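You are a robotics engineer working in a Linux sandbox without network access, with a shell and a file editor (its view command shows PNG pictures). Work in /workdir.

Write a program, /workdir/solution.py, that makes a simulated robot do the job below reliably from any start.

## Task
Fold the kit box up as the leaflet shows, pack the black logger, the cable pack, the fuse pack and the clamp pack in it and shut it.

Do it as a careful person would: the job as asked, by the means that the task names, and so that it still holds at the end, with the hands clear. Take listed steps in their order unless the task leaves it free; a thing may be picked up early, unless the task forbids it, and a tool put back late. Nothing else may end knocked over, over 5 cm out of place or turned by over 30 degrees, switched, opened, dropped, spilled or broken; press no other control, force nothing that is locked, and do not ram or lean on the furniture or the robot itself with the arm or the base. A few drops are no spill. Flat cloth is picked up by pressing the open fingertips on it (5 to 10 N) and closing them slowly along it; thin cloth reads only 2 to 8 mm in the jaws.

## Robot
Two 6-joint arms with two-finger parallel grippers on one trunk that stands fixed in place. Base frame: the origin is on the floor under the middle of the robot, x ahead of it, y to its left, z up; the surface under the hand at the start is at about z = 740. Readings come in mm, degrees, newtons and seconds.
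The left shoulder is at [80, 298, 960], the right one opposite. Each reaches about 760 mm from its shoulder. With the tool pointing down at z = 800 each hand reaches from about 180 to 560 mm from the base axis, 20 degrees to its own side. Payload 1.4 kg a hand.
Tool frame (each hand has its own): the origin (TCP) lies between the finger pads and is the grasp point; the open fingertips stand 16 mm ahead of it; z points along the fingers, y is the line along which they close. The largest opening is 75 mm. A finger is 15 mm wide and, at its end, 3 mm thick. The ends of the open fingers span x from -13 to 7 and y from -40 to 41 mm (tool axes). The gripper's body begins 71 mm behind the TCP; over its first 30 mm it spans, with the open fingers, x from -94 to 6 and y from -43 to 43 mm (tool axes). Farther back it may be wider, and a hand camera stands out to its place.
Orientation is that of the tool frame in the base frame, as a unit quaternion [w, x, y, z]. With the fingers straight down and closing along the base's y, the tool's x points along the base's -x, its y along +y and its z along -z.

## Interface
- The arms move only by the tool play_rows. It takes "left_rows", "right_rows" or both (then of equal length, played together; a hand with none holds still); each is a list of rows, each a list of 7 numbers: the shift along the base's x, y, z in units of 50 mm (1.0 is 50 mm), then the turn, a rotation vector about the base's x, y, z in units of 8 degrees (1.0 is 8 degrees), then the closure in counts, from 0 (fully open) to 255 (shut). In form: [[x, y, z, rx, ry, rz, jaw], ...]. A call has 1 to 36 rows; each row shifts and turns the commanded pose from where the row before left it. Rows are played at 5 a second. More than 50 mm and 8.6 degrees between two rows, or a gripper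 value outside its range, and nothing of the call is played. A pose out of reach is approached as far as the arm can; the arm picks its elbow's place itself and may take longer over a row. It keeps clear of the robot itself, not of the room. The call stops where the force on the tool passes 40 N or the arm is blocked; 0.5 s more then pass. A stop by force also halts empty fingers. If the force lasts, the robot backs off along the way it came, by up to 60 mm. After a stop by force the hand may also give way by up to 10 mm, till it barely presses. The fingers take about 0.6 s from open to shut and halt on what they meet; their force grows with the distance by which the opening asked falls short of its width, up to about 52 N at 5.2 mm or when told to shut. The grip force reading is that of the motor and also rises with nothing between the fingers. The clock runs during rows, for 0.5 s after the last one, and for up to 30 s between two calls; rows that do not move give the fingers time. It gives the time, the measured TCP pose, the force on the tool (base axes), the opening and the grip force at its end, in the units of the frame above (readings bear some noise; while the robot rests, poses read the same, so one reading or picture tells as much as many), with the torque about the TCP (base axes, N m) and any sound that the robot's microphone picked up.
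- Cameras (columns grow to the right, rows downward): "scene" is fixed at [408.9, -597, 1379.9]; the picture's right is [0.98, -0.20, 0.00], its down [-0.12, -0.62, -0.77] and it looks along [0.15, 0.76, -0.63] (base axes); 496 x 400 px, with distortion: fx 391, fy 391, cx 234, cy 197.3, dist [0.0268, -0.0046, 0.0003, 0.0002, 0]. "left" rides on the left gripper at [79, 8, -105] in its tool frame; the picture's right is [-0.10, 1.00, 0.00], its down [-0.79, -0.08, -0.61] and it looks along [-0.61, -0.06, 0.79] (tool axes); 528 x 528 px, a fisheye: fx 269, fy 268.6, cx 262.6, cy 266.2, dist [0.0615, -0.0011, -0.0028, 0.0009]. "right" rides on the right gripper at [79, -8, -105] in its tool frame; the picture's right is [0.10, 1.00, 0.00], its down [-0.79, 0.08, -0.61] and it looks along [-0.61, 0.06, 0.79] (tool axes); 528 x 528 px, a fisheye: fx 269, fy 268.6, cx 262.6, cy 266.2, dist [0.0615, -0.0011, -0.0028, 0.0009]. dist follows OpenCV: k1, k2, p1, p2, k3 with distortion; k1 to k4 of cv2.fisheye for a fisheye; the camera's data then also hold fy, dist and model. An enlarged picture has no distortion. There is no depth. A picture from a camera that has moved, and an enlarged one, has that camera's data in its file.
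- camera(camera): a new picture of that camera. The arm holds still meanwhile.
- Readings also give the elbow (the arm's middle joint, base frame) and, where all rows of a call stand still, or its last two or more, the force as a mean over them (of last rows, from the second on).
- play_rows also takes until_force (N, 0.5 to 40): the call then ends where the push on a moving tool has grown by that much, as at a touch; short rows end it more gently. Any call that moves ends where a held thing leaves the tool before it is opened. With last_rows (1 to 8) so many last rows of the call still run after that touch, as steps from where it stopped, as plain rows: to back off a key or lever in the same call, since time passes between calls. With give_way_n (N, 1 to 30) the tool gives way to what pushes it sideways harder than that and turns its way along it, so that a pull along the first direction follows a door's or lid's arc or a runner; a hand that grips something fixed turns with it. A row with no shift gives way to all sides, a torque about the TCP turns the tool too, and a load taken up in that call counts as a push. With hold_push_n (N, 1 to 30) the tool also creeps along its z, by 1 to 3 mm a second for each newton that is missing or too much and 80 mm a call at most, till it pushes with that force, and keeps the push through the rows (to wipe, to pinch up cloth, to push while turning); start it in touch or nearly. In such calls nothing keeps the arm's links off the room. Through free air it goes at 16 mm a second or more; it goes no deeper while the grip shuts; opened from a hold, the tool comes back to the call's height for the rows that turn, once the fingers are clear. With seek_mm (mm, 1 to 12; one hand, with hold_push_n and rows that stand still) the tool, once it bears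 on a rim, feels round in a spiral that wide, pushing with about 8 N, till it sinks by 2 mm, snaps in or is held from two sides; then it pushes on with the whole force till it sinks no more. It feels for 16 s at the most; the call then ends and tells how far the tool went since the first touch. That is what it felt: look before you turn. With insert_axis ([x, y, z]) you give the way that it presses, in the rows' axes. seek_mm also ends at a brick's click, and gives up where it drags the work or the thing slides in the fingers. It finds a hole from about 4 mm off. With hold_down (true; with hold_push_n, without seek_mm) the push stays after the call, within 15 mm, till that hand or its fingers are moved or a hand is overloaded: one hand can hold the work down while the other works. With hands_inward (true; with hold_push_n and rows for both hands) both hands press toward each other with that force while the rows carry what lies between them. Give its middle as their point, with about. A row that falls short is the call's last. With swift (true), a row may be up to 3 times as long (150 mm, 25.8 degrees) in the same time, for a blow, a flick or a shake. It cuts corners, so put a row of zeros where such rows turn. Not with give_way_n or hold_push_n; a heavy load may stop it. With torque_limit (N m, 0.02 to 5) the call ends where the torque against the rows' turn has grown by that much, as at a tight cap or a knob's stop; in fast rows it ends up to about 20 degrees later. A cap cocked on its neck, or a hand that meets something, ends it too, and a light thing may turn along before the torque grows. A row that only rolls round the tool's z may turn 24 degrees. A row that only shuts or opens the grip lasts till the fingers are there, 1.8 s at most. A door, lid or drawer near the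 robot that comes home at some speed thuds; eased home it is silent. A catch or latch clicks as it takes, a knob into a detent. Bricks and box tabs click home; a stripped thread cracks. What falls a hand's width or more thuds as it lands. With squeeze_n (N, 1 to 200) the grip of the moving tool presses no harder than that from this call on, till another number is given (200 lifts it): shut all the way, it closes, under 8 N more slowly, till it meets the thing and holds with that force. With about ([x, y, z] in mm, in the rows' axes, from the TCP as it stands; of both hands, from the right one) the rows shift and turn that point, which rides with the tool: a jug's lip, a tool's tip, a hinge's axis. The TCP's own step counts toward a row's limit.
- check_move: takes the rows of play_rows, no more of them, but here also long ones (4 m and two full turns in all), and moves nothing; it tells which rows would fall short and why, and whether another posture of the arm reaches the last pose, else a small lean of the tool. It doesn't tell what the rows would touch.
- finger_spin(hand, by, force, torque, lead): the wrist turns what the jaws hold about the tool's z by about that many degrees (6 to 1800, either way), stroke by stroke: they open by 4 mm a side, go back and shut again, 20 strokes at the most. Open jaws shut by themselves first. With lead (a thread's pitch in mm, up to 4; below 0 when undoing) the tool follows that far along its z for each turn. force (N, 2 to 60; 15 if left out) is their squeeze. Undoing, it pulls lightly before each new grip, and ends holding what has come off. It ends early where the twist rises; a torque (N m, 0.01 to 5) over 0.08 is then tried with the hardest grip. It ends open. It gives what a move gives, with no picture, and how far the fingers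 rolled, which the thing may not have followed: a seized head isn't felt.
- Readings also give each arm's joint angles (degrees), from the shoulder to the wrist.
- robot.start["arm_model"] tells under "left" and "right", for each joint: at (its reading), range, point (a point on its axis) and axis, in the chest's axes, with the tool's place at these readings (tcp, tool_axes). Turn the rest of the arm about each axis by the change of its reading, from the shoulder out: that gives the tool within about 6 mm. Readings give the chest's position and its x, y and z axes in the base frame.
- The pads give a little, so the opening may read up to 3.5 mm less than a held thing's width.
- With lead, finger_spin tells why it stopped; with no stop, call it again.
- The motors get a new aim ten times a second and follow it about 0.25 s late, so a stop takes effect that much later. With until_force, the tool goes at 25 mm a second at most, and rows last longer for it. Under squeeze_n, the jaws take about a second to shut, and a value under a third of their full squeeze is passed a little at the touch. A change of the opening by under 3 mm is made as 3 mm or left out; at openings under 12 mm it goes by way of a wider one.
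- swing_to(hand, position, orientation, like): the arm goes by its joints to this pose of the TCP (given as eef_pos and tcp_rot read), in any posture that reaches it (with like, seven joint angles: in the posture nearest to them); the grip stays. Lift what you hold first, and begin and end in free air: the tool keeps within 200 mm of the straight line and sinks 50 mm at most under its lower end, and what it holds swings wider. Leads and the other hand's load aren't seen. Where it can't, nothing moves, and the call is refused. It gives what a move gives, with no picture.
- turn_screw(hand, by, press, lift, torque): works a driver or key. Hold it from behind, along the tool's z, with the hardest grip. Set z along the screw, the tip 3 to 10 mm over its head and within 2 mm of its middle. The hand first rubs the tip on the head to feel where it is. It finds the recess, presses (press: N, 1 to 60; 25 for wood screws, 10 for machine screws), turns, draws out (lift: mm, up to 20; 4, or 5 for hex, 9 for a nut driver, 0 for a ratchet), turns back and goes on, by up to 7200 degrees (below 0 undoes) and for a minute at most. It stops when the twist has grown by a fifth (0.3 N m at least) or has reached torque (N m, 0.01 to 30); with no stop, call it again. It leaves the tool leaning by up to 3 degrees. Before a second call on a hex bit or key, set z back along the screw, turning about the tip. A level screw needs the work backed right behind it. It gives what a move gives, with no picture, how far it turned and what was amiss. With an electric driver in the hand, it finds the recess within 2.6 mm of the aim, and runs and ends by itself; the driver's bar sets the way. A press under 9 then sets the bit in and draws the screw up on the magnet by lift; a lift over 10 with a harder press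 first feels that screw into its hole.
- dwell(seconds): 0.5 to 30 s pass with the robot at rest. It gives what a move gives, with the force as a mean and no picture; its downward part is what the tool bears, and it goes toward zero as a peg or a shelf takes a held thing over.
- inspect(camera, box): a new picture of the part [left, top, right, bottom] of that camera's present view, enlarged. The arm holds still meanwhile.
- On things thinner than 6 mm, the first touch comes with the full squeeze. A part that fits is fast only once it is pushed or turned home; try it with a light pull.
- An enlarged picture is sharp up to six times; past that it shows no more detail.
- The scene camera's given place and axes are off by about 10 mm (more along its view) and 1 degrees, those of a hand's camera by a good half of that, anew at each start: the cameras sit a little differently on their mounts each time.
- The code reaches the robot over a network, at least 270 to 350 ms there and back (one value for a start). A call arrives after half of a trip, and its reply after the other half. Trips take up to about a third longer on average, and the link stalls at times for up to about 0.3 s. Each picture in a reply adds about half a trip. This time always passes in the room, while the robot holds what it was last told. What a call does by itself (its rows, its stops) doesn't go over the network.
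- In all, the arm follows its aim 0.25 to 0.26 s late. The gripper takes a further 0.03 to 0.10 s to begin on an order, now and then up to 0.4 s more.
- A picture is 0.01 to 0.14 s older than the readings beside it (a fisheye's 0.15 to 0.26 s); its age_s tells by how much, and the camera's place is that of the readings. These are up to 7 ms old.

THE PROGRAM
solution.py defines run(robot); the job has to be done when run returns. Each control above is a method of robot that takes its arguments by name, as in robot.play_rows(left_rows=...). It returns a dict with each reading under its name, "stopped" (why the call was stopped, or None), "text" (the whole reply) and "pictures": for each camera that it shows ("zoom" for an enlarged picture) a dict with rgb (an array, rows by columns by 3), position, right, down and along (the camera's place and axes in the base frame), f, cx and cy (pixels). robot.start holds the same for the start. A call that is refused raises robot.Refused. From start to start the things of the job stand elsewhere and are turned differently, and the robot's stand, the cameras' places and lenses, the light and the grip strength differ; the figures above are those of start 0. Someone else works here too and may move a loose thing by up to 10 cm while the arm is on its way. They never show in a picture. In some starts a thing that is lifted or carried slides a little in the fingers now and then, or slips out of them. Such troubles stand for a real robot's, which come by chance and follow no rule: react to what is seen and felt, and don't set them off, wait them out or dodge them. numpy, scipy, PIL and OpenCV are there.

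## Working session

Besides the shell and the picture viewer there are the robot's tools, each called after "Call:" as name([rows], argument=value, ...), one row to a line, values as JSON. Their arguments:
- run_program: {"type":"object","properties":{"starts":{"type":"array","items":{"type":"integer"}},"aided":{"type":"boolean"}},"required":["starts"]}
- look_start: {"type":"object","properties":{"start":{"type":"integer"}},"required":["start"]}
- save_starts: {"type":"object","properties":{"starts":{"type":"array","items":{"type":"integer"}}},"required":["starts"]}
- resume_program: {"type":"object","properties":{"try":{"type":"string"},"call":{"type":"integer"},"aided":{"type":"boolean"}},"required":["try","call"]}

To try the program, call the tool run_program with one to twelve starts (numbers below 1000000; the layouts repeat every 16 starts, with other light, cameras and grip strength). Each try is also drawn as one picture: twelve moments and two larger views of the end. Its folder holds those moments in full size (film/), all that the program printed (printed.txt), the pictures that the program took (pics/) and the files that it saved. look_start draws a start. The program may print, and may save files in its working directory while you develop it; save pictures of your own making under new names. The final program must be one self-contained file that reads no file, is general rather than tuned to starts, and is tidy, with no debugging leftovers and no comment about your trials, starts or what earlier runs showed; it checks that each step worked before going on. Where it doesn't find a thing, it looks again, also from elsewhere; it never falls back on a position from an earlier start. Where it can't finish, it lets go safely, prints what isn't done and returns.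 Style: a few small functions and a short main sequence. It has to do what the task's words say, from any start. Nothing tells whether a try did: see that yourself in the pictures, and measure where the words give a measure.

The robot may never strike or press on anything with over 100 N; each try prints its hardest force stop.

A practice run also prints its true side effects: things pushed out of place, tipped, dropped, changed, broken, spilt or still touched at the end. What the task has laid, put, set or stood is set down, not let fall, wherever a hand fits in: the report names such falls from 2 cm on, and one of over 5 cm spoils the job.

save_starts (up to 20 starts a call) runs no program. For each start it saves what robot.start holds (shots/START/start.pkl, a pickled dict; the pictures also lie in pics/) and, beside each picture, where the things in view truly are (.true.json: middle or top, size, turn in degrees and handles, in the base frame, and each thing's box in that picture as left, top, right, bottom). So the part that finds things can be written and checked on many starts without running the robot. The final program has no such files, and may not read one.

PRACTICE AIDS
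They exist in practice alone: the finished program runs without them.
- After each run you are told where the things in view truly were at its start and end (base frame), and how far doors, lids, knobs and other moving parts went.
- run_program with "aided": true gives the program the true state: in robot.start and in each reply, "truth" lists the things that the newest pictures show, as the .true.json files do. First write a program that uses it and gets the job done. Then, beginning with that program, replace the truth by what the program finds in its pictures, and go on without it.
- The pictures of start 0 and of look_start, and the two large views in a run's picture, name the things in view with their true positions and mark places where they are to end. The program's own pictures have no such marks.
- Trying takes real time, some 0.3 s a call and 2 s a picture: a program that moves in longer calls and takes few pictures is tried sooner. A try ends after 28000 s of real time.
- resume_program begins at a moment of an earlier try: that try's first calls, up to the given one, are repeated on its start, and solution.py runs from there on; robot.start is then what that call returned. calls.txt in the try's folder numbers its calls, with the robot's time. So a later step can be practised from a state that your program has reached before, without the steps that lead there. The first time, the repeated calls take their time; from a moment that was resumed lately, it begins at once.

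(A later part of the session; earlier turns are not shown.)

```bash
cd /workdir && ls && wc -l core.py box.py cal.py table.py act.py fold.py pack.py main.py && cat core.py act.py
```

```text
act.py
bench.py
box.py
cal.pkl
cal.py
core.py
dbg.py
dry.py
e1.py
e2.py
e3.py
ed.py
fold.py
fv.py
kin.py
lg.sh
lib0.py
lq.sh
main.py
mk.py
mont.py
off.py
old
pack.py
pics
runs
shots
solution.py
start0
table.py
tv.py
v
vis0.py
x1.py
x2.py
  389 core.py
  231 box.py
  101 cal.py
  109 table.py
  135 act.py
  376 fold.py
  233 pack.py
  215 main.py
 1789 total
from contextlib import contextmanager, suppress
from itertools import product

import cv2
import numpy as np
from scipy.ndimage import map_coordinates
from scipy.spatial.transform import Rotation

TABLE = 740.0
HANDS = ("left", "right")
X, Y, Z = np.eye(3)
DOWN = np.diag([-1.0, 1.0, -1.0])
TIP = 16.0
OPEN = 75.0
CAMERA = (100, 0, -133)
ROW = np.repeat([50, 8], 3)


class Trouble(Exception):
    """A step could not be done."""


# ---------------------------------------------------------------- geometry

def vec(*v):
    return np.array(v, float)


def unit(v):
    return np.asarray(v, float) / np.linalg.norm(v)


def sin(a):
    return np.sin(np.radians(a))


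def cos(a):
    return np.cos(np.radians(a))


def rot(v):
    """Rotation matrix of a rotation vector in degrees."""
    return cv2.Rodrigues(np.radians(np.asarray(v, float)))[0]


def rotvec(R):
    return np.degrees(cv2.Rodrigues(np.ascontiguousarray(R))[0].ravel())


def frame(p=(0, 0, 0), R=np.eye(3)):
    T = np.eye(4)
    T[:3, :3], T[:3, 3] = R, p
    return T


def inverse(T):
    return frame(-T[:3, :3].T @ T[:3, 3], T[:3, :3].T)


def apply(T, P):
    return np.asarray(P, float) @ T[:3, :3].T + T[:3, 3]


def turn_about(point, v):
    R = rot(v)
    return frame(point - R @ point, R)


def nudge(x):
    return frame(x[:3], rot(x[3:6]))


def gap(A, B):
    """Shift and turn that take frame A to frame B."""
    return np.r_[B[:3, 3] - A[:3, 3], rotvec(B[:3, :3] @ A[:3, :3].T)]


def blend(A, B, t):
    d = gap(A, B) * t
    return frame(A[:3, 3] + d[:3], rot(d[3:]) @ A[:3, :3])


def tool(point, along, camera_side, at=(0, 0, 0)):
    """Fingertip frame that points `along` and has its own point `at` on `point`."""
    z = unit(along)
    x = unit(camera_side - z * (z @ camera_side))
    R = np.c_[x, np.cross(z, x), z]
    return frame(point - R @ np.asarray(at, float), R)


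def steps(start, end, size=5):
    return np.linspace(start, end, int(abs(end - start) / size) + 2)


def yaw_of(T):
    return np.degrees(np.arctan2(T[1, 0], T[0, 0]))


def on_table(x, y, yaw=0):
    return frame((x, y, TABLE), rot(Z * yaw))


def levelled(T):
    return on_table(T[0, 3], T[1, 3], yaw_of(T))


def raised(T, height):
    return frame(Z * height) @ T


def at_height(T, height):
    return raised(T, max(0, TABLE + height - T[2, 3]))


def backed(T, distance):
    return T @ frame(-Z * distance)


def minimise(misses, x):
    """Least squares that gives little weight to misses of more than a few units."""
    for scale in (100, 10, 3):
        r = misses(x)
        J = np.stack([misses(x + 0.02 * e) - r for e in np.eye(len(x))], 1) / 0.02
        step = np.zeros(len(x))
        for _ in range(5):
            w = 1 / (1 + ((r + J @ step) / scale) ** 2)
            step = -np.linalg.solve(J.T @ (J * w[:, None]), J.T @ (w * r))
        x = x + step
    return x


# ---------------------------------------------------------------- arms

class Arm:
    """Kinematics of one arm. All its frames have their origin between the fingertips."""

    SLIP = vec(0.47, 0.6, 1.0, 1.2, 1.05, 0.8)
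    SAG = vec(0, 0.3, 0, 0.1, 0, 0)
    STIFF = np.radians(vec(88, 88, 88, 16, 16, 16))
    PLAY = 0.11

    def __init__(self, name, start):
        model, chest = start["arm_model"][name], vec(*start["chest position"])
        used = [0, 1, 3, 4, 5, 6]
        self.name = name
        self.home = np.array(model["at"])[used]
        self.limits = np.array(model["range"])[used] + [2.5, -2.5]
        self.points = np.array(model["point"])[used] + chest
        self.axes = np.array([unit(model["axis"][j]) for j in used])
        axes = np.array(model["tool_axes"])
        self.rest = tool(chest + model["tcp"], axes[2], axes[0], (0, 0, -TIP))
        self.offsets = np.zeros(6)
        self.push, self.way = np.zeros(3), np.zeros(6)
        self.blind = np.zeros(start["pictures"][name]["rgb"].shape[:2], "u1")
        self.read(start)
        self.aim = self.plan = self.q
        self.jaw = self.width
        self.mount = inverse(self.forward(self.q)) @ camera_frame(start["pictures"][name])

    def read(self, reply):
        self.q = np.array(reply[self.name + "_joint angles"])[[0, 1, 3, 4, 5, 6]]
        self.width = reply[self.name + "_gripper_width"]

    def chain(self, q):
        T, points, axes = np.eye(4), [], []
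        for point, axis, angle in zip(self.points, self.axes, q - self.home):
            points.append(apply(T, point))
            axes.append(T[:3, :3] @ axis)
            T = T @ turn_about(point, axis * angle)
        return T @ self.rest, np.array(points), np.array(axes)

    def forward(self, q):
        return self.chain(q)[0]

    def jacobian(self, q):
        T, points, axes = self.chain(q)
        return T, np.vstack([np.radians(np.cross(axes, T[:3, 3] - points)).T, axes.T])

    def lead(self):
        """How much of each joint's friction its command takes up, and which way."""
        return np.clip((self.aim + self.SAG - self.q) / self.friction(self.q), -1, 1)

    def link_angles(self):
        """Joint angles of the links: the readings less the play in the gears."""
        return self.q - self.PLAY * self.lead()

    def pose(self):
        return self.forward(self.link_angles() + self.offsets)

    def place(self):
        """Where the hand is, or where it was sent if it is pressing and so bent."""
        return self.forward(self.plan + self.offsets) if self.push.any() else self.pose()

    def solve(self, T, q):
        """Joint readings near q that put the fingertips at T, and the miss in mm."""
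        weight = vec(1, 1, 1, 2, 2, 2)
        for _ in range(40):
            now, J = self.jacobian(q + self.offsets)
            miss, J = gap(now, T) * weight, J * weight[:, None]
            stuck = np.zeros(6, bool)
            for _ in range(2):
                K = J * ~stuck
                step = np.linalg.solve(K.T @ K + 0.02 * np.eye(6), K.T @ miss)
                stuck = ((q <= self.limits[:, 0]) & (step < 0)) | ((q >= self.limits[:, 1]) & (step > 0))
                if not stuck.any():
                    break
            q = np.clip(q + step * min(1, 15 / max(abs(step).max(), 1e-9)), *self.limits.T)
            if abs(step).max() < 0.02:
                break
        return q, np.linalg.norm(gap(self.forward(q + self.offsets), T) * weight)

    def posture(self, T):
        """Joint readings for T, found from the usual elbow-up posture."""
        d = T[:3, 3] - self.points[0]
        swing = np.degrees(np.arctan2(d[1], d[0])) * self.axes[0, 2]
        return self.solve(T, vec(swing, 35, 85, 55, 90, 0))

    def path(self, stops, step, turn):
        """Joint readings, jaw opening and push for each row along the stops.

        A hand that is pressing goes on from where it was sent, since its links are bent."""
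        if not self.push.any():
            self.plan = self.q
            self.way = self.lead()
        q, T, jaw, push = self.plan, self.forward(self.plan + self.offsets), self.jaw, self.push
        rows = []
        for stop in stops:
            d = gap(T, stop.pose)
            n = max(1, int(np.ceil(max(np.linalg.norm(d[:3]) / step, np.linalg.norm(d[3:]) / turn))))
            q0, q1 = q, self.posture(stop.pose)[0] if stop.free else None
            jaw0, jaw = jaw, jaw if stop.jaw is None else stop.jaw
            if stop.free:
                n = max(n, int(abs(q1 - q0).max() / 7) + 1)
            for t in np.arange(1, n + 1) / n:
                q = q0 + t * (q1 - q0) if stop.free else self.solve(blend(T, stop.pose, t), q)[0]
                rows.append((q, jaw0 + t * (jaw - jaw0), push + t * (stop.push - push)))
            T, push = stop.pose, stop.push
        self.push = push
        return rows

    def friction(self, q):
        """How far each joint's command has to lead it. The shoulder's friction grows with the reach."""
        points = self.chain(q)[1]
        return self.SLIP + vec(0, np.linalg.norm((points[4] - points[1])[:2]) / 330, 0, 0, 0, 0)

    def aims(self, path):
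        """Joint commands that lead the wanted angles by the joints' friction and load."""
        out = []
        for q, jaw, push in path:
            moving = abs(q - self.plan) > 0.1
            self.way = np.where(moving, np.sign(q - self.plan), self.way * 0.7)
            self.plan = np.where(moving, q, self.plan)
            torque = np.degrees(self.jacobian(q)[1][:3].T @ push) / 1000
            lead = np.where(moving | (abs(torque) < 0.02), self.way, np.tanh(torque / self.STIFF))
            out.append((q - self.SAG + lead * self.friction(q) + torque / self.STIFF, jaw))
        return out

    def rows(self, aims):
        """Rows for play_rows, split where one would be too long."""
        tcp, out = frame((0, 0, -TIP)), []
        for q, jaw in aims:
            d = gap(self.forward(self.aim) @ tcp, self.forward(q) @ tcp)
            n = int(max(np.linalg.norm(d[:3]) / 49, np.linalg.norm(d[3:]) / 8.4)) + 1
            counts = float(np.clip(255 * (1 - jaw / OPEN), 0, 255))
            out.append([[*map(float, d / n / ROW), counts]] * n)
            self.aim, self.jaw = q, jaw
        return out


class Stop:
    """A place on a hand's way: its frame, jaw opening and the force that it exerts there."""

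    def __init__(self, pose, jaw=None, push=(0, 0, 0), free=False):
        self.pose, self.jaw, self.push, self.free = pose, jaw, np.asarray(push, float), free


class Body:
    """Both arms and the calls that move them."""

    def __init__(self, robot):
        self.robot = robot
        self.arms = {h: Arm(h, robot.start) for h in HANDS}
        self.reply = robot.start
        self.clicks, self.adrift = 0, set()

    def play(self, aims, **options):
        count = max(len(a) for a in aims.values())
        groups = {h: self.arms[h].rows(a + a[-1:] * (count - len(a))) for h, a in aims.items()}
        rows = {h: [] for h in aims}
        for i in range(count):
            n = max(len(g[i]) for g in groups.values())
            for h, g in groups.items():
                rows[h] += [[v * len(g[i]) / n for v in g[i][0][:6]] + g[i][0][6:]] * n
        total = len(next(iter(rows.values())))
        for i in range(0, total, 36):
            self.reply = self.robot.play_rows(**{h + "_rows": r[i:i + 36] for h, r in rows.items()}, **options)
            self.clicks += "".join(line for line in self.reply["text"].splitlines() if "heard" in line).count("click")
            for arm in self.arms.values():
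                arm.read(self.reply)
            if self.reply["stopped"] or "out of reach" in self.reply["text"]:
                why = self.reply["stopped"] or "a pose was out of reach"
                for hand in HANDS:
                    self.resync(hand)
                raise Trouble(why)

    def move(self, ways, step=30, turn=6, rest=1, **options):
        """Take each named hand along its stops."""
        for hand in self.adrift & set(ways):
            self.resync(hand)
        aims = {h: self.arms[h].aims(self.arms[h].path(stops, step, turn)) for h, stops in ways.items()}
        self.play({h: a + a[-1:] * rest for h, a in aims.items()}, **options)

    def allows(self, hand, poses):
        """Whether the robot finds these poses in reach and clear of itself."""
        arm = self.arms[hand]
        postures = [arm.aim] + [arm.posture(T)[0] for T in poses]
        way = [backed(arm.forward(q), TIP) for a, b in zip(postures, postures[1:]) for q in np.linspace(a, b, 4)]
        rows = [[*map(float, gap(A, B) / ROW), 0] for A, B in zip(way, way[1:])]
        with suppress(self.robot.Refused):
            return "short by" not in self.robot.check_move(**{hand + "_rows": rows})["text"]
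        return False

    def grip(self, hand, *jaws, squeeze=200):
        """Work the jaws with the arm at rest."""
        self.play({hand: [(self.arms[hand].aim, jaw) for jaw in jaws + jaws[-1:] * 2]}, squeeze_n=squeeze)

    def wait(self, seconds):
        self.reply = self.robot.dwell(seconds=seconds)

    def resync(self, hand):
        """Command the pose that the hand has, so that its command is known exactly. Till then it is adrift."""
        arm = self.arms[hand]
        arm.aim, arm.push, tcp = arm.q, np.zeros(3), arm.forward(arm.q) @ frame(-Z * TIP)
        quaternion = np.roll(Rotation.from_matrix(tcp[:3, :3]).as_quat(), 1)
        self.adrift.add(hand)
        with suppress(self.robot.Refused):
            self.reply = self.robot.swing_to(hand=hand, position=tcp[:3, 3].tolist(), orientation=quaternion.tolist(),
                                             like=self.reply[hand + "_joint angles"])
            self.adrift.remove(hand)
        arm.read(self.reply)

    def picture(self, hand):
        return dict(self.robot.camera(camera=hand)["pictures"][hand], hand=hand, q=self.arms[hand].link_angles())

    def eye(self, shot):
        """Where the hand camera stood for this picture."""
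        arm = self.arms[shot["hand"]]
        return arm.forward(shot["q"] + arm.offsets) @ arm.mount


# ---------------------------------------------------------------- pictures

def camera_frame(shot):
    return tool(vec(*shot["position"]), vec(*shot["along"]), vec(*shot["right"]))


def project(shot, P):
    """Pixels of points that are given in the camera's own frame."""
    r = np.hypot(P[..., 0], P[..., 1]) + 1e-9
    t = np.arctan2(r, P[..., 2])
    s = t * np.polyval(np.r_[np.array(shot["dist"])[::-1], 1], t * t) / r
    return np.stack([shot["cx"] + shot["f"] * P[..., 0] * s, shot["cy"] + shot["fy"] * P[..., 1] * s], -1)


def sample(image, xy):
    return map_coordinates(image, [xy[..., 1], xy[..., 0]], order=1)


def balanced(shot):
    """The picture scaled so that the table reads white."""
    rgb = shot["rgb"].astype("f4")
    level = rgb.sum(2)
    bright = rgb[level >= np.percentile(level, 80)]
    tint = (bright[:, 0] - bright[:, 2]) / bright.sum(1)
    return rgb / np.median(bright[tint <= np.percentile(tint, 30)], 0)


def in_lens(shot, xy):
    return (np.hypot(xy[..., 0] - shot["cx"], xy[..., 1] - shot["cy"]) < 288) & (xy.min(-1) > 1) & (xy.max(-1) < 526)


def top_view(body, shot, xs, ys, height=0):
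    """The picture laid out on a level plane (rows along x, columns along y), and where it shows that plane."""
    P = np.stack([*np.meshgrid(xs, ys, indexing="ij"), np.full((len(xs), len(ys)), TABLE + height)], -1)
    xy = project(shot, apply(inverse(body.eye(shot)), P)).astype("f4")
    hidden = cv2.remap(body.arms[shot["hand"]].blind, xy, None, cv2.INTER_NEAREST)
    return cv2.remap(balanced(shot), xy, None, cv2.INTER_LINEAR), in_lens(shot, xy) & (hidden == 0)




# ---------------------------------------------------------------- handling

def strain(arm, poses):
    """How far a run of poses takes the arm beyond what it does with ease, or its camera too near the robot's crossbar."""
    q, worst = arm.posture(poses[0])[0], 0
    for T in poses:
        q, miss = arm.solve(T, q)
        x, _, z = apply(T, CAMERA)
        worst = max(worst, miss + 2 * max(0, q[2] - 153) + max(0, 50 - q[2]) + max(0, min(195 - x, 940 - z)))
    return round(worst)


def easiest(arm, options, poses):
    """The first of the options whose poses the arm takes with most ease."""
    return min(options, key=lambda option: strain(arm, poses(option)))


def placed(box, point, along, camera_side, at=(0, 0, 0)):
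    """Fingertip frame given in the box's axes."""
    return box.pose @ tool(vec(*point), vec(*along), vec(*camera_side), at)


def reaching(body, hand, point, lean):
    """Fingertip frame on a point, with the hand leaning toward its shoulder."""
    out = unit((point - body.arms[hand].points[0]) * [1, 1, 0])
    return tool(point, out * sin(lean) - Z * cos(lean), -out)


def way_to(body, hand, pose, jaw=None, height=110):
    """Stops that lead up, across and down to a pose."""
    now = body.arms[hand].place()
    return [Stop(at_height(now, height)), Stop(at_height(pose, height), jaw, free=True), Stop(pose)]


def go(body, hand, pose, jaw=None, height=110):
    """Come down to a pose from above, and once more with the miss allowed for if it was large."""
    aim, stops = pose, way_to(body, hand, raised(pose, 16), jaw, height)
    for _ in range(2):
        body.move({hand: stops + [Stop(raised(aim, h)) for h in (8, 4, 1.5, 0)]}, step=40, turn=8)
        miss = gap(body.arms[hand].pose(), pose)[:3]
        if np.linalg.norm(miss) < 3.5:
            break
        aim = frame(miss.clip(-5, 5) * 0.8) @ aim
        stops = [Stop(raised(aim, 16))] * 2


def park(body, *hands, height=110):
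    body.move({h: way_to(body, h, parked(h), OPEN, height) for h in hands}, step=45, turn=8)
    body.adrift |= {h for h in hands if np.linalg.norm(gap(body.arms[h].pose(), parked(h))[:3]) > 8}


def lift_off(body, *hands):
    poses = {h: body.arms[h].place() for h in hands}
    body.move({h: [Stop(T), Stop(raised(T, 60))] for h, T in poses.items()})


def let_go(body, hand, jaw=40):
    here = body.arms[hand].place()
    body.move({hand: [Stop(here)] * 3 + [Stop(here, jaw)] * 2 + [Stop(backed(here, 60))]})


def withdraw(body):
    """Let go with both hands and take them clear, with a step to their own side where they are hemmed in."""
    busy = [h for h in ("right", "left") if np.linalg.norm(gap(body.arms[h].place(), parked(h))[:3]) > 30]
    for hand in busy:
        with suppress(Trouble):
            let_go(body, hand, min(OPEN, body.arms[hand].width + 30))
    for size, hand in product((0, 50, 80, 80), ("right", "left")):
        if hand in busy:
            with suppress(Trouble):
                body.move({hand: [Stop(frame(vec(0.3, side_of(hand), 0.1) * size) @ body.arms[hand].place())]})
                park(body, hand, height=250)
                busy.remove(hand)


@contextmanager
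def recovering(body):
    """Give up a step that goes wrong, so that it can be tried again after a new look."""
    try:
        yield
    except Trouble:
        withdraw(body)


def check_grip(body, hand, least, what):
    if body.arms[hand].width < least:
        raise Trouble(f"the {what} is not in the jaws")


def look(body, box, ranges=None, y=0):
    """Update the box from two pictures taken over it, or from more if they aren't enough."""
    shots = []
    for dx, dy, enough in ((-10, 0, 1), (55, 40, 0.955), (-60, 20, 0.945), (20, 70, 0.9), (70, -30, 0.88)):
        spot = box.at(dx, min(y + dy, 140), 140)
        spot[:2] = np.clip(spot[:2], (270, -40), (470, 340))
        view = tool(spot, box.way(sin(8), 0, -cos(8)), box.way(-1, 0, 0))
        with suppress(Trouble):
            body.move({"left": way_to(body, "left", view, OPEN)}, step=45, turn=8, rest=2)
        shots.append(body.picture("left"))
        if len(shots) > 1 and track(body, box, shots, ranges or {}, enough):
            return
    raise Trouble("the box could not be made out")


def drag(body, box, goal):
    """Slide the blank to a new place under the fingertips of both hands."""
    def poses(hand, spot):
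        points = np.array([apply(blend(box.pose, goal, t), (*spot, CARD + 1)) for t in shares])
        way = points[-1] - points[0]
        lag = np.outer(np.minimum(1, 3 * shares), way / (np.linalg.norm(way) + 5))
        return [Stop(reaching(body, hand, p + 16 * d, 15), push=5 * d - Z * 9) for p, d in zip(points, lag)]

    def cost(hand, stops):
        ends = [stops[0].pose, stops[-1].pose]
        return strain(body.arms[hand], ends) + sum(max(0, 275 - T[0, 3]) for T in ends)

    miss = gap(box.pose, goal)
    shares = np.linspace(0, 1, int((np.linalg.norm(miss[:2]) + 3 * abs(miss[5])) / 7) + 3)
    spots = {"left": ((-40, 112), (40, 112)), "right": ((-40, -215), (10, -215), (60, -215), (60, -270), (20, -112))}
    ways = {h: min((poses(h, spot) for spot in spots[h]), key=lambda stops: cost(h, stops)) for h in HANDS}
    body.move({h: way_to(body, h, raised(ways[h][0].pose, 8), 0) for h in HANDS}, step=40, turn=8)
    body.move({h: [Stop(ways[h][0].pose), ways[h][0]] for h in HANDS}, step=4)
    body.move(ways, rest=2)
    lift_off(body, *HANDS)
    box.pose = goal


def press_down(body, box, hand):
    """Keep the blank still with a hand that leans away to its own side."""
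    spot = (-20, 125 if hand == "left" else -285, CARD + 2)
    pose = placed(box, spot, (0.1, -sin(38) * side_of(hand), -cos(38)), -X)
    go(body, hand, raised(pose, 8), 0)
    body.move({hand: [Stop(pose, push=-Z * force) for force in (0, 2, 5, 8, 11)]}, step=4)
```

```bash
cd /workdir && cat pack.py main.py
```

```text
# ---------------------------------------------------------------- moving packs

SLOTS = {"fuse pack": (44, -32), "clamp pack": (40, 30), "cable pack": (-34, -31), "black logger": (-37, 30)}


def hand_for(pose):
    return "left" if pose[1, 3] > 0 else "right"


def safe_height(box, start, end):
    """How high a hand with a pack has to go between two frames to clear the box."""
    rims = box.rims().reshape(-1, 3)
    way = np.linspace(start[:2, 3], end[:2, 3], 20)
    near = np.linalg.norm(rims[:, None, :2] - way, axis=2).min(1) < 62
    return rims[near, 2].max(initial=TABLE + 20) - TABLE + 30


def fly(body, box, hand, pose, jaw=None):
    """Take an empty hand to a pose high above the table."""
    height = max(110, safe_height(box, body.arms[hand].place(), pose) + 10)
    body.move({hand: way_to(body, hand, pose, jaw, height)}, step=45, turn=8, rest=2)


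def sight(body, box, table, name, near, hand):
    """Look at a place from close by. Gives the frame of the pack if it lies there."""
    spot = np.clip(near[:3, 3], (300, -450, 0), (750, table.side - 115, np.inf))
    radius = np.linalg.norm((spot - body.arms[hand].points[0])[:2])
    view = backed(reaching(body, hand, spot, np.interp(radius, (300, 380, 620), (-5, 5, 34))), 115)
    with suppress(Trouble):
        fly(body, box, hand, at_height(view, safe_height(box, view, view)), OPEN)
    pose, quality = fit_pack(body, name, body.picture(hand), near)
    return pose if quality > 0.5 else None


def overview(body, box, x, y, lean):
    shots = []
    for hand in HANDS:
        fly(body, box, hand, reaching(body, hand, vec(x, y * side_of(hand), TABLE + 240), lean), OPEN)
        shots.append(body.picture(hand))
    return shots


def find_pack(body, box, table, name, hand=None):
    """Look for a pack where it last was, then from other places over the whole table."""
    spots, shots = [table.packs[name]], []
    for view in ((300, 270, 10), (380, 190, 20), (330, 310, 25), None):
        for spot in spots:
            eye = hand or hand_for(spot)
            pose = sight(body, box, table, name, spot, eye)
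            if pose is not None:
                table.packs[name] = pose
                return eye
            fly(body, box, eye, parked(eye))
        if view:
            shots += overview(body, box, *view)
            spots, hand = table.spots(body, name, shots) + [box.pose @ frame(Z * CARD)], None
    raise Trouble(f"the {name} was not found")


def obstacles(box, table, name):
    """Points on the standing parts of the box and on the other packs."""
    rims = box.rims().reshape(-1, 3)
    tops = [corners(other, pose)[4:] for other, pose in table.packs.items() if other != name]
    return np.vstack([rims[rims[:, 2] > TABLE + 10]] + [np.linspace(top, np.roll(top, 1, 0), 6).reshape(-1, 3) for top in tops])


def touched(pose, jaw, points):
    """How many of the points lie within the hand."""
    x, y, depth = (apply(inverse(pose), points) * [1, 1, -1]).T
    across = abs(y) < np.minimum(jaw / 2 + 4 + 0.25 * depth, 50)
    return int(((depth > -3) & across & (x > np.maximum(-8 - depth, -98)) & (x < np.where(depth > 112, 104, 9))).sum())


class Grasp:
    """One way to take a pack: across its width or length, with the hand leaning to its camera's side by `tilt`."""

    def __init__(self, name, turn, tilt, spare):
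        self.name, self.width = name, SIZES[name][1 if turn % 180 == 0 else 0]
        self.jaw = min(OPEN, self.width + spare)
        tip = vec(10 * sin(abs(tilt)) - 4, 0, 5 + max(0, -tilt) / 12)
        self.grip = frame(R=rot(Z * turn)) @ tool(tip, vec(sin(tilt), 0, -cos(tilt)), -X)

    def way(self, start, goal):
        ends = start @ self.grip, goal @ self.grip
        return [ends[0]] + [raised(blend(*ends, t), 60) for t in (0, 0.33, 0.66, 1)] + [ends[1]]

    def cost(self, arm, way, points, side):
        hits = touched(way[0], self.jaw, points) + touched(way[-1], self.width + 12, points)
        wrist = arm.chain(arm.posture(way[0])[0])[1][4]
        beyond = max(side, apply(way[0], CAMERA)[1] + 20, wrist[1] + 70) - side
        return 3 * hits + beyond // 2 + strain(arm, way)


def best_grasp(body, box, table, name, hand, goals, turns, tilts):
    """The grasp and the goal that suit the arm and keep the hand clear, and what they still cost."""
    points, start, plans = obstacles(box, table, name), table.packs[name], []
    for tilt, spare, goal, turn, half in product(tilts, (26, 12), goals, turns, (0, 180)):
        grasp, end = Grasp(name, turn, tilt, spare), goal @ frame(R=rot(Z * half))
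        way = grasp.way(start, end)
        if way[-1][0, 0] < 0.5:
            cost = grasp.cost(body.arms[hand], way, points, table.side)
            if cost == 0 and body.allows(hand, way[1::-1] + way[1:]):
                return cost, grasp, end
            plans.append((cost, grasp, end, way))
    for cost, grasp, end, way in sorted(plans, key=lambda plan: plan[0])[:10]:
        if body.allows(hand, way[1::-1] + way[1:]):
            return cost, grasp, end
    return np.inf, None, None


def pick_up(body, box, hand, grasp, pose):
    grip = pose @ grasp.grip
    fly(body, box, hand, backed(grip, 72), OPEN)
    seen, quality = fit_pack(body, grasp.name, body.picture(hand), pose)
    miss = gap(pose, seen)
    if quality < 0.45 or np.linalg.norm(miss[:2]) > 20:
        raise Trouble(f"the {grasp.name} has moved")
    grip = frame(miss[:3]) @ grip
    body.move({hand: [Stop(raised(grip, 35), grasp.jaw)]})
    go(body, hand, grip, height=0)
    body.move({hand: [Stop(grip, 0)]}, rest=6, squeeze_n=25)
    if abs(body.arms[hand].width - grasp.width + 1) > 5:
        raise Trouble(f"the {grasp.name} is not in the jaws")


def set_down(body, hand, grasp, goal):
    grip = goal @ grasp.grip
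    body.move({hand: [Stop(raised(grip, h)) for h in (50, 35, 22, 12, 6, 2, 0)] + [Stop(grip, push=-Z * 3)]}, step=20, rest=2)
    body.move({hand: [Stop(grip), Stop(grip, grasp.width + 12), Stop(grip), Stop(raised(grip, 25)), Stop(raised(grip, 75))]})


def carry_pack(body, box, hand, grasp, goal):
    """Take the held pack over its goal, no higher than is needed."""
    here, there = body.arms[hand].place(), goal @ grasp.grip
    height = safe_height(box, here, there)
    body.move({hand: [Stop(at_height(here, height)), Stop(at_height(there, height))]}, step=22, turn=5)
    check_grip(body, hand, grasp.width - 8, grasp.name)


def check_box(body, box, hand):
    seen = box.bent({})
    track(body, seen, [body.picture(hand)], {}, 0.88)
    if np.linalg.norm(gap(box.pose, seen.pose)[:2]) > 14:
        raise Trouble("the box has been moved")


def move_pack(body, box, table, hand, grasp, goal):
    """Take a pack to its goal. If that goes wrong with the pack still held, it is put back."""
    start = table.packs[grasp.name]
    pick_up(body, box, hand, grasp, start)
    try:
        carry_pack(body, box, hand, grasp, goal)
        if goal[2, 3] > TABLE + 1:
            check_box(body, box, hand)
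        set_down(body, hand, grasp, goal)
    except Trouble:
        if abs(body.arms[hand].width - grasp.width) < 6:
            carry_pack(body, box, hand, grasp, start)
            set_down(body, hand, grasp, start)
        raise
    table.packs[grasp.name] = goal


def free_places(body, table, name, hand, busy):
    """Places in easy reach, near a pack, where it would lie clear of the busy part of the table."""
    others = [cover(corners(other, pose)) for other, pose in table.packs.items() if other != name]
    taken = busy | ~table.free | cv2.dilate(np.max(others, 0), block(50, 50))
    radius = distances(body.arms[hand].points[0])
    cost = distances(table.packs[name][:, 3]) + 2 * np.maximum(0, abs(YS) - 340)
    places = []
    for yaw, size in ((0, SIZES[name][:2] + (16, 30)), (90, SIZES[name][1::-1] + (30, 16))):
        usable = (cv2.dilate(taken, block(*size)) == 0) & (radius > 255) & (radius < 450) & (XS > 300)[:, None]
        if usable.any():
            i, j = np.unravel_index(np.where(usable, cost, np.inf).argmin(), cost.shape)
            places.append(on_table(XS[i], YS[j], yaw))
    return places


def set_aside(body, box, table, name, hand, busy):
    """Move a pack to a free place. Where it lies too far out or in, it is taken with the hand leaning."""
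    places = free_places(body, table, name, hand, busy)
    turns = (0, 180, 90, 270) if SIZES[name][0] < 63 else (0, 180)
    best = best_grasp(body, box, table, name, hand, places, turns, (12, 0, 24, -15, 36, -32))
    if best[0] > 70:
        raise Trouble(f"the {name} cannot be moved")
    move_pack(body, box, table, hand, *best[1:])


def clear_way(body, box, table, goal, doubt=0):
    """Move the packs aside that lie where the blank is to slide, or where the hands work on it."""
    parts = [Box(blend(box.pose, goal, t)).rims() for t in np.linspace(0, 1, 12)]
    busy = cover(*[panel for rims in parts for panel in np.split(rims, CUTS)],
                 apply(goal, [(-25, 0, 0), (-25, 220, 0), (45, 220, 0), (45, 0, 0)]))

    def in_way(name, margin):
        return (busy & cv2.dilate(cover(corners(name, table.packs[name])), block(2 * margin, 2 * margin))).any()

    for name in SIZES:
        if in_way(name, doubt):
            for _ in range(4):
                hand = find_pack(body, box, table, name)
                if not in_way(name, 8):
                    break
                with recovering(body):
                    set_aside(body, box, table, name, hand, cv2.dilate(busy, block(30, 30)))
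                park(body, hand)
            park(body, hand)


def slot_of(box, name):
    return box.pose @ frame((*SLOTS[name], CARD))


def lies_in_slot(box, table, name):
    """Whether a pack lies near its slot, and clear of where the wings and the flap come down."""
    pose = table.packs[name]
    x, y, _ = apply(inverse(box.pose), corners(name, pose)).T
    return np.linalg.norm(gap(slot_of(box, name), pose)[:2]) < 15 and abs(x).max() < 80 and abs(y).max() < 69


def stow(body, box, table, name, hand, limit):
    """Take a pack to its slot, or to a handier place first if that costs more than `limit`. Tells whether it went well."""
    with recovering(body):
        cost, *plan = best_grasp(body, box, table, name, hand, [slot_of(box, name)], (0, 180), (12, 0, 24))
        inside = abs(apply(inverse(box.pose), table.packs[name][:3, 3])[:2]).max() < 90
        if cost < limit + 150 * inside:
            move_pack(body, box, table, hand, *plan)
        else:
            set_aside(body, box, table, name, hand, cv2.dilate(cover(box.rims()), block(110, 110)))
        return True
    return False


# ---------------------------------------------------------------- the job

def attempts(count, what):
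    """Count the tries at a step, and give up the job after the last."""
    yield from range(count)
    raise Trouble(what)


def work_place(box, table, inset):
    """Where both arms can work on the blank, with its middle at least `inset` from the table's edge."""
    return on_table(max(385, table.edge + inset), np.clip(box.pose[1, 3], 75, 165))


def slide_blank(body, box, table, goal):
    """Bring the blank to a place unless it lies near it."""
    for count in attempts(10, "the blank could not be moved"):
        miss = gap(box.pose, goal)
        if np.linalg.norm(miss[:2]) < 14 and abs(miss[5]) < 5:
            return
        if count == 0:
            clear_way(body, box, table, goal)
        with recovering(body):
            drag(body, box, goal)
            park(body, "right")
        look(body, box)


def fold_side(body, box, table, s):
    side, bends = ("side", s), 0
    for _ in attempts(12, "a side would not stand up"):
        if bends >= 2 and box.angles[side] > 74:
            return
        slide_blank(body, box, table, work_place(box, table, 122))
        with recovering(body):
            if box.angles[side] > 33:
                overbend_side(body, box, s, 152 + 3 * min(bends, 1))
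                bends += 1
            elif box.angles[side] > 14:
                lever_side(body, box, s)
            elif box.angles["front ear", s] > 12:
                twist_side(body, box, s)
            else:
                lift_ear(body, box, s)
        look(body, box, {side: (0, 95), ("front ear", s): (-12, 40), ("back ear", s): (-12, 12)})


def lay_out(body, box, table):
    goal = work_place(box, table, 122)
    clear_way(body, box, table, goal, 40)
    look(body, box)
    slide_blank(body, box, table, goal)


def fold_sides(body, box, table):
    for s in (NEAR, FAR):
        fold_side(body, box, table, s)


def fold_ears(body, box, table):
    """Turn the ears in, a pair at a time, and again if the blank gave way meanwhile."""
    for name in ("back ear", "front ear"):
        for _ in attempts(6, "an ear would not turn in"):
            ears = [(name, s) for s in (FAR, NEAR) if box.angles[name, s] < 77]
            if not ears:
                break
            slide_blank(body, box, table, work_place(box, table, 95))
            hand, other = sorted(HANDS, key=lambda h: ear_grip(body, box, h, ears[0])[0])
            park(body, hand)
            with recovering(body):
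                press_down(body, box, other)
                for ear in ears:
                    turn_ear(body, box, hand, ear)
                park(body, hand)
                lift_off(body, other)
                park(body, other)
            before = box.pose
            look(body, box, {ear: (0, 95) for ear in ears})
            if abs(gap(before, box.pose)[5]) > 6:
                box.angles.update({ear: min(box.angles[ear], 72) for ear in ears})


def close_front(body, box):
    """Raise the front wall and roll the inner wall in, while the right hand holds the box."""
    park(body, "left")
    held = hold_side(body, box)
    look(body, box, y=100)
    if box.angles["front"] < 22:
        raise_front(body, box, held)
        look(body, box, {"front": (0, 70)}, y=100)
    if box.angles["front"] < 22:
        raise Trouble("the front wall did not come up")
    body.move({"right": [Stop(held, push=-Z * 18)]})
    roll_front(body, box)
    squeeze_front(body, box)
    park(body, "left")
    let_go(body, "right")
    park(body, "right")


def fold_front(body, box, table):
    """Work on the front wall till its tabs are heard to click home."""
    body.clicks = 0
    for _ in attempts(7, "the front wall would not lock"):
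        if box.angles["front"] < 10:
            slide_blank(body, box, table, work_place(box, table, 95))
        with recovering(body):
            if box.angles["front"] < 78:
                close_front(body, box)
            else:
                go(body, "left", holding(box).pose, 40)
                squeeze_front(body, box)
            look(body, box, y=30)
            press_front(body, box)
        if body.clicks:
            box.angles.update(dict.fromkeys(("front", "top", "inner", *product(("side", "front ear"), (NEAR, FAR))), 90))
            return look(body, box)
        look(body, box, {"front": (0, 92), "top": (0, 92), "inner": (0, 110)}, y=60)


def crease_lid(body, box, table):
    """Work through the lid's creases, each time on the first that is not yet bent enough."""
    pushed = False
    for count in attempts(14, "the lid would not fold"):
        angles, ranges = box.angles, {"back": (0, 60), "lid": (0, 70)}
        wings = [s for s in (FAR, NEAR) if angles["wing", s] < 80 and angles["flap"] < 40]
        edges_done = not wings and angles["flap"] > 68
        if edges_done and angles["back"] > 29:
            return
        with recovering(body):
            if count % 2:
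                press_front(body, box)
            if pushed and angles["back"] < 9:
                free_back(body, box)
            take_hold(body, box)
            if angles["lid"] < 18 and angles["back"] < 10:
                raise_lid(body, box)
            elif edges_done or angles["back"] < (29 if len(wings) == 2 else 14):
                carry(body, box, on_table(385, 90))
                pushed = True
                raise_back(body, box, 85 if edges_done else 96)
            elif wings:
                ranges["wing", wings[0]] = (0, 100)
                carry(body, box, on_table(372, 60, -35) if wings[0] == FAR else on_table(385, 65, -18))
                turn_wing(body, box, wings[0])
            else:
                ranges["flap"] = (0, 92)
                carry(body, box, on_table(400, 90))
                turn_flap(body, box)
            release(body, box)
            park(body, "right", height=250)
        look(body, box, ranges, y=20)


def settle_box(body, box, table):
    """Bring the open box to where both hands can fill and shut it."""
    goal = on_table(380, 30, 10)
    for _ in attempts(5, "the box could not be moved"):
        miss = gap(box.pose, goal)
        if np.linalg.norm(miss[:2]) < 18 and abs(miss[5]) < 7:
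            return park(body, "left")
        with recovering(body):
            take_hold(body, box)
            carry(body, box, goal)
            release(body, box)
        look(body, box, y=30)


def fill_box(body, box, table):
    with recovering(body):
        press_front(body, box)
    for name in SLOTS:
        hand = None
        for count in attempts(8, f"the {name} could not be put in the box"):
            if hand is None:
                settle_box(body, box, table)
            hand = find_pack(body, box, table, name, hand)
            if lies_in_slot(box, table, name):
                break
            if not stow(body, box, table, name, hand, 15 + 15 * count):
                hand = None
                look(body, box, y=30)
        fly(body, box, hand, parked(hand))
        look(body, box, y=30)


def shut_box(body, box, table):
    for _ in attempts(5, "the lid would not stay shut"):
        if box.angles["back"] + box.angles["lid"] < 120:
            crease_lid(body, box, table)
            settle_box(body, box, table)
        with recovering(body):
            lower_lid(body, box)
            tuck_flap(body, box)
        look(body, box, {"back": (0, 92), "lid": (0, 96), "flap": (20, 92)}, y=30)
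        if box.angles["back"] + box.angles["lid"] > 173 and box.angles["flap"] > 60:
            return park(body, "left")


STAGES = {"laying the blank ready": lay_out, "folding the sides": fold_sides, "turning the ears in": fold_ears,
          "locking the front wall": fold_front, "folding the lid": crease_lid, "packing": fill_box,
          "shutting the box": shut_box}


def run(robot):
    body, to_do = Body(robot), list(STAGES)
    try:
        box, table = survey(body)
        for name, stage in STAGES.items():
            stage(body, box, table)
            to_do.remove(name)
    except (Trouble, robot.Refused) as why:
        withdraw(body)
        print(f"Stopped: {why}. Not done: {', '.join(to_do)}.")
```

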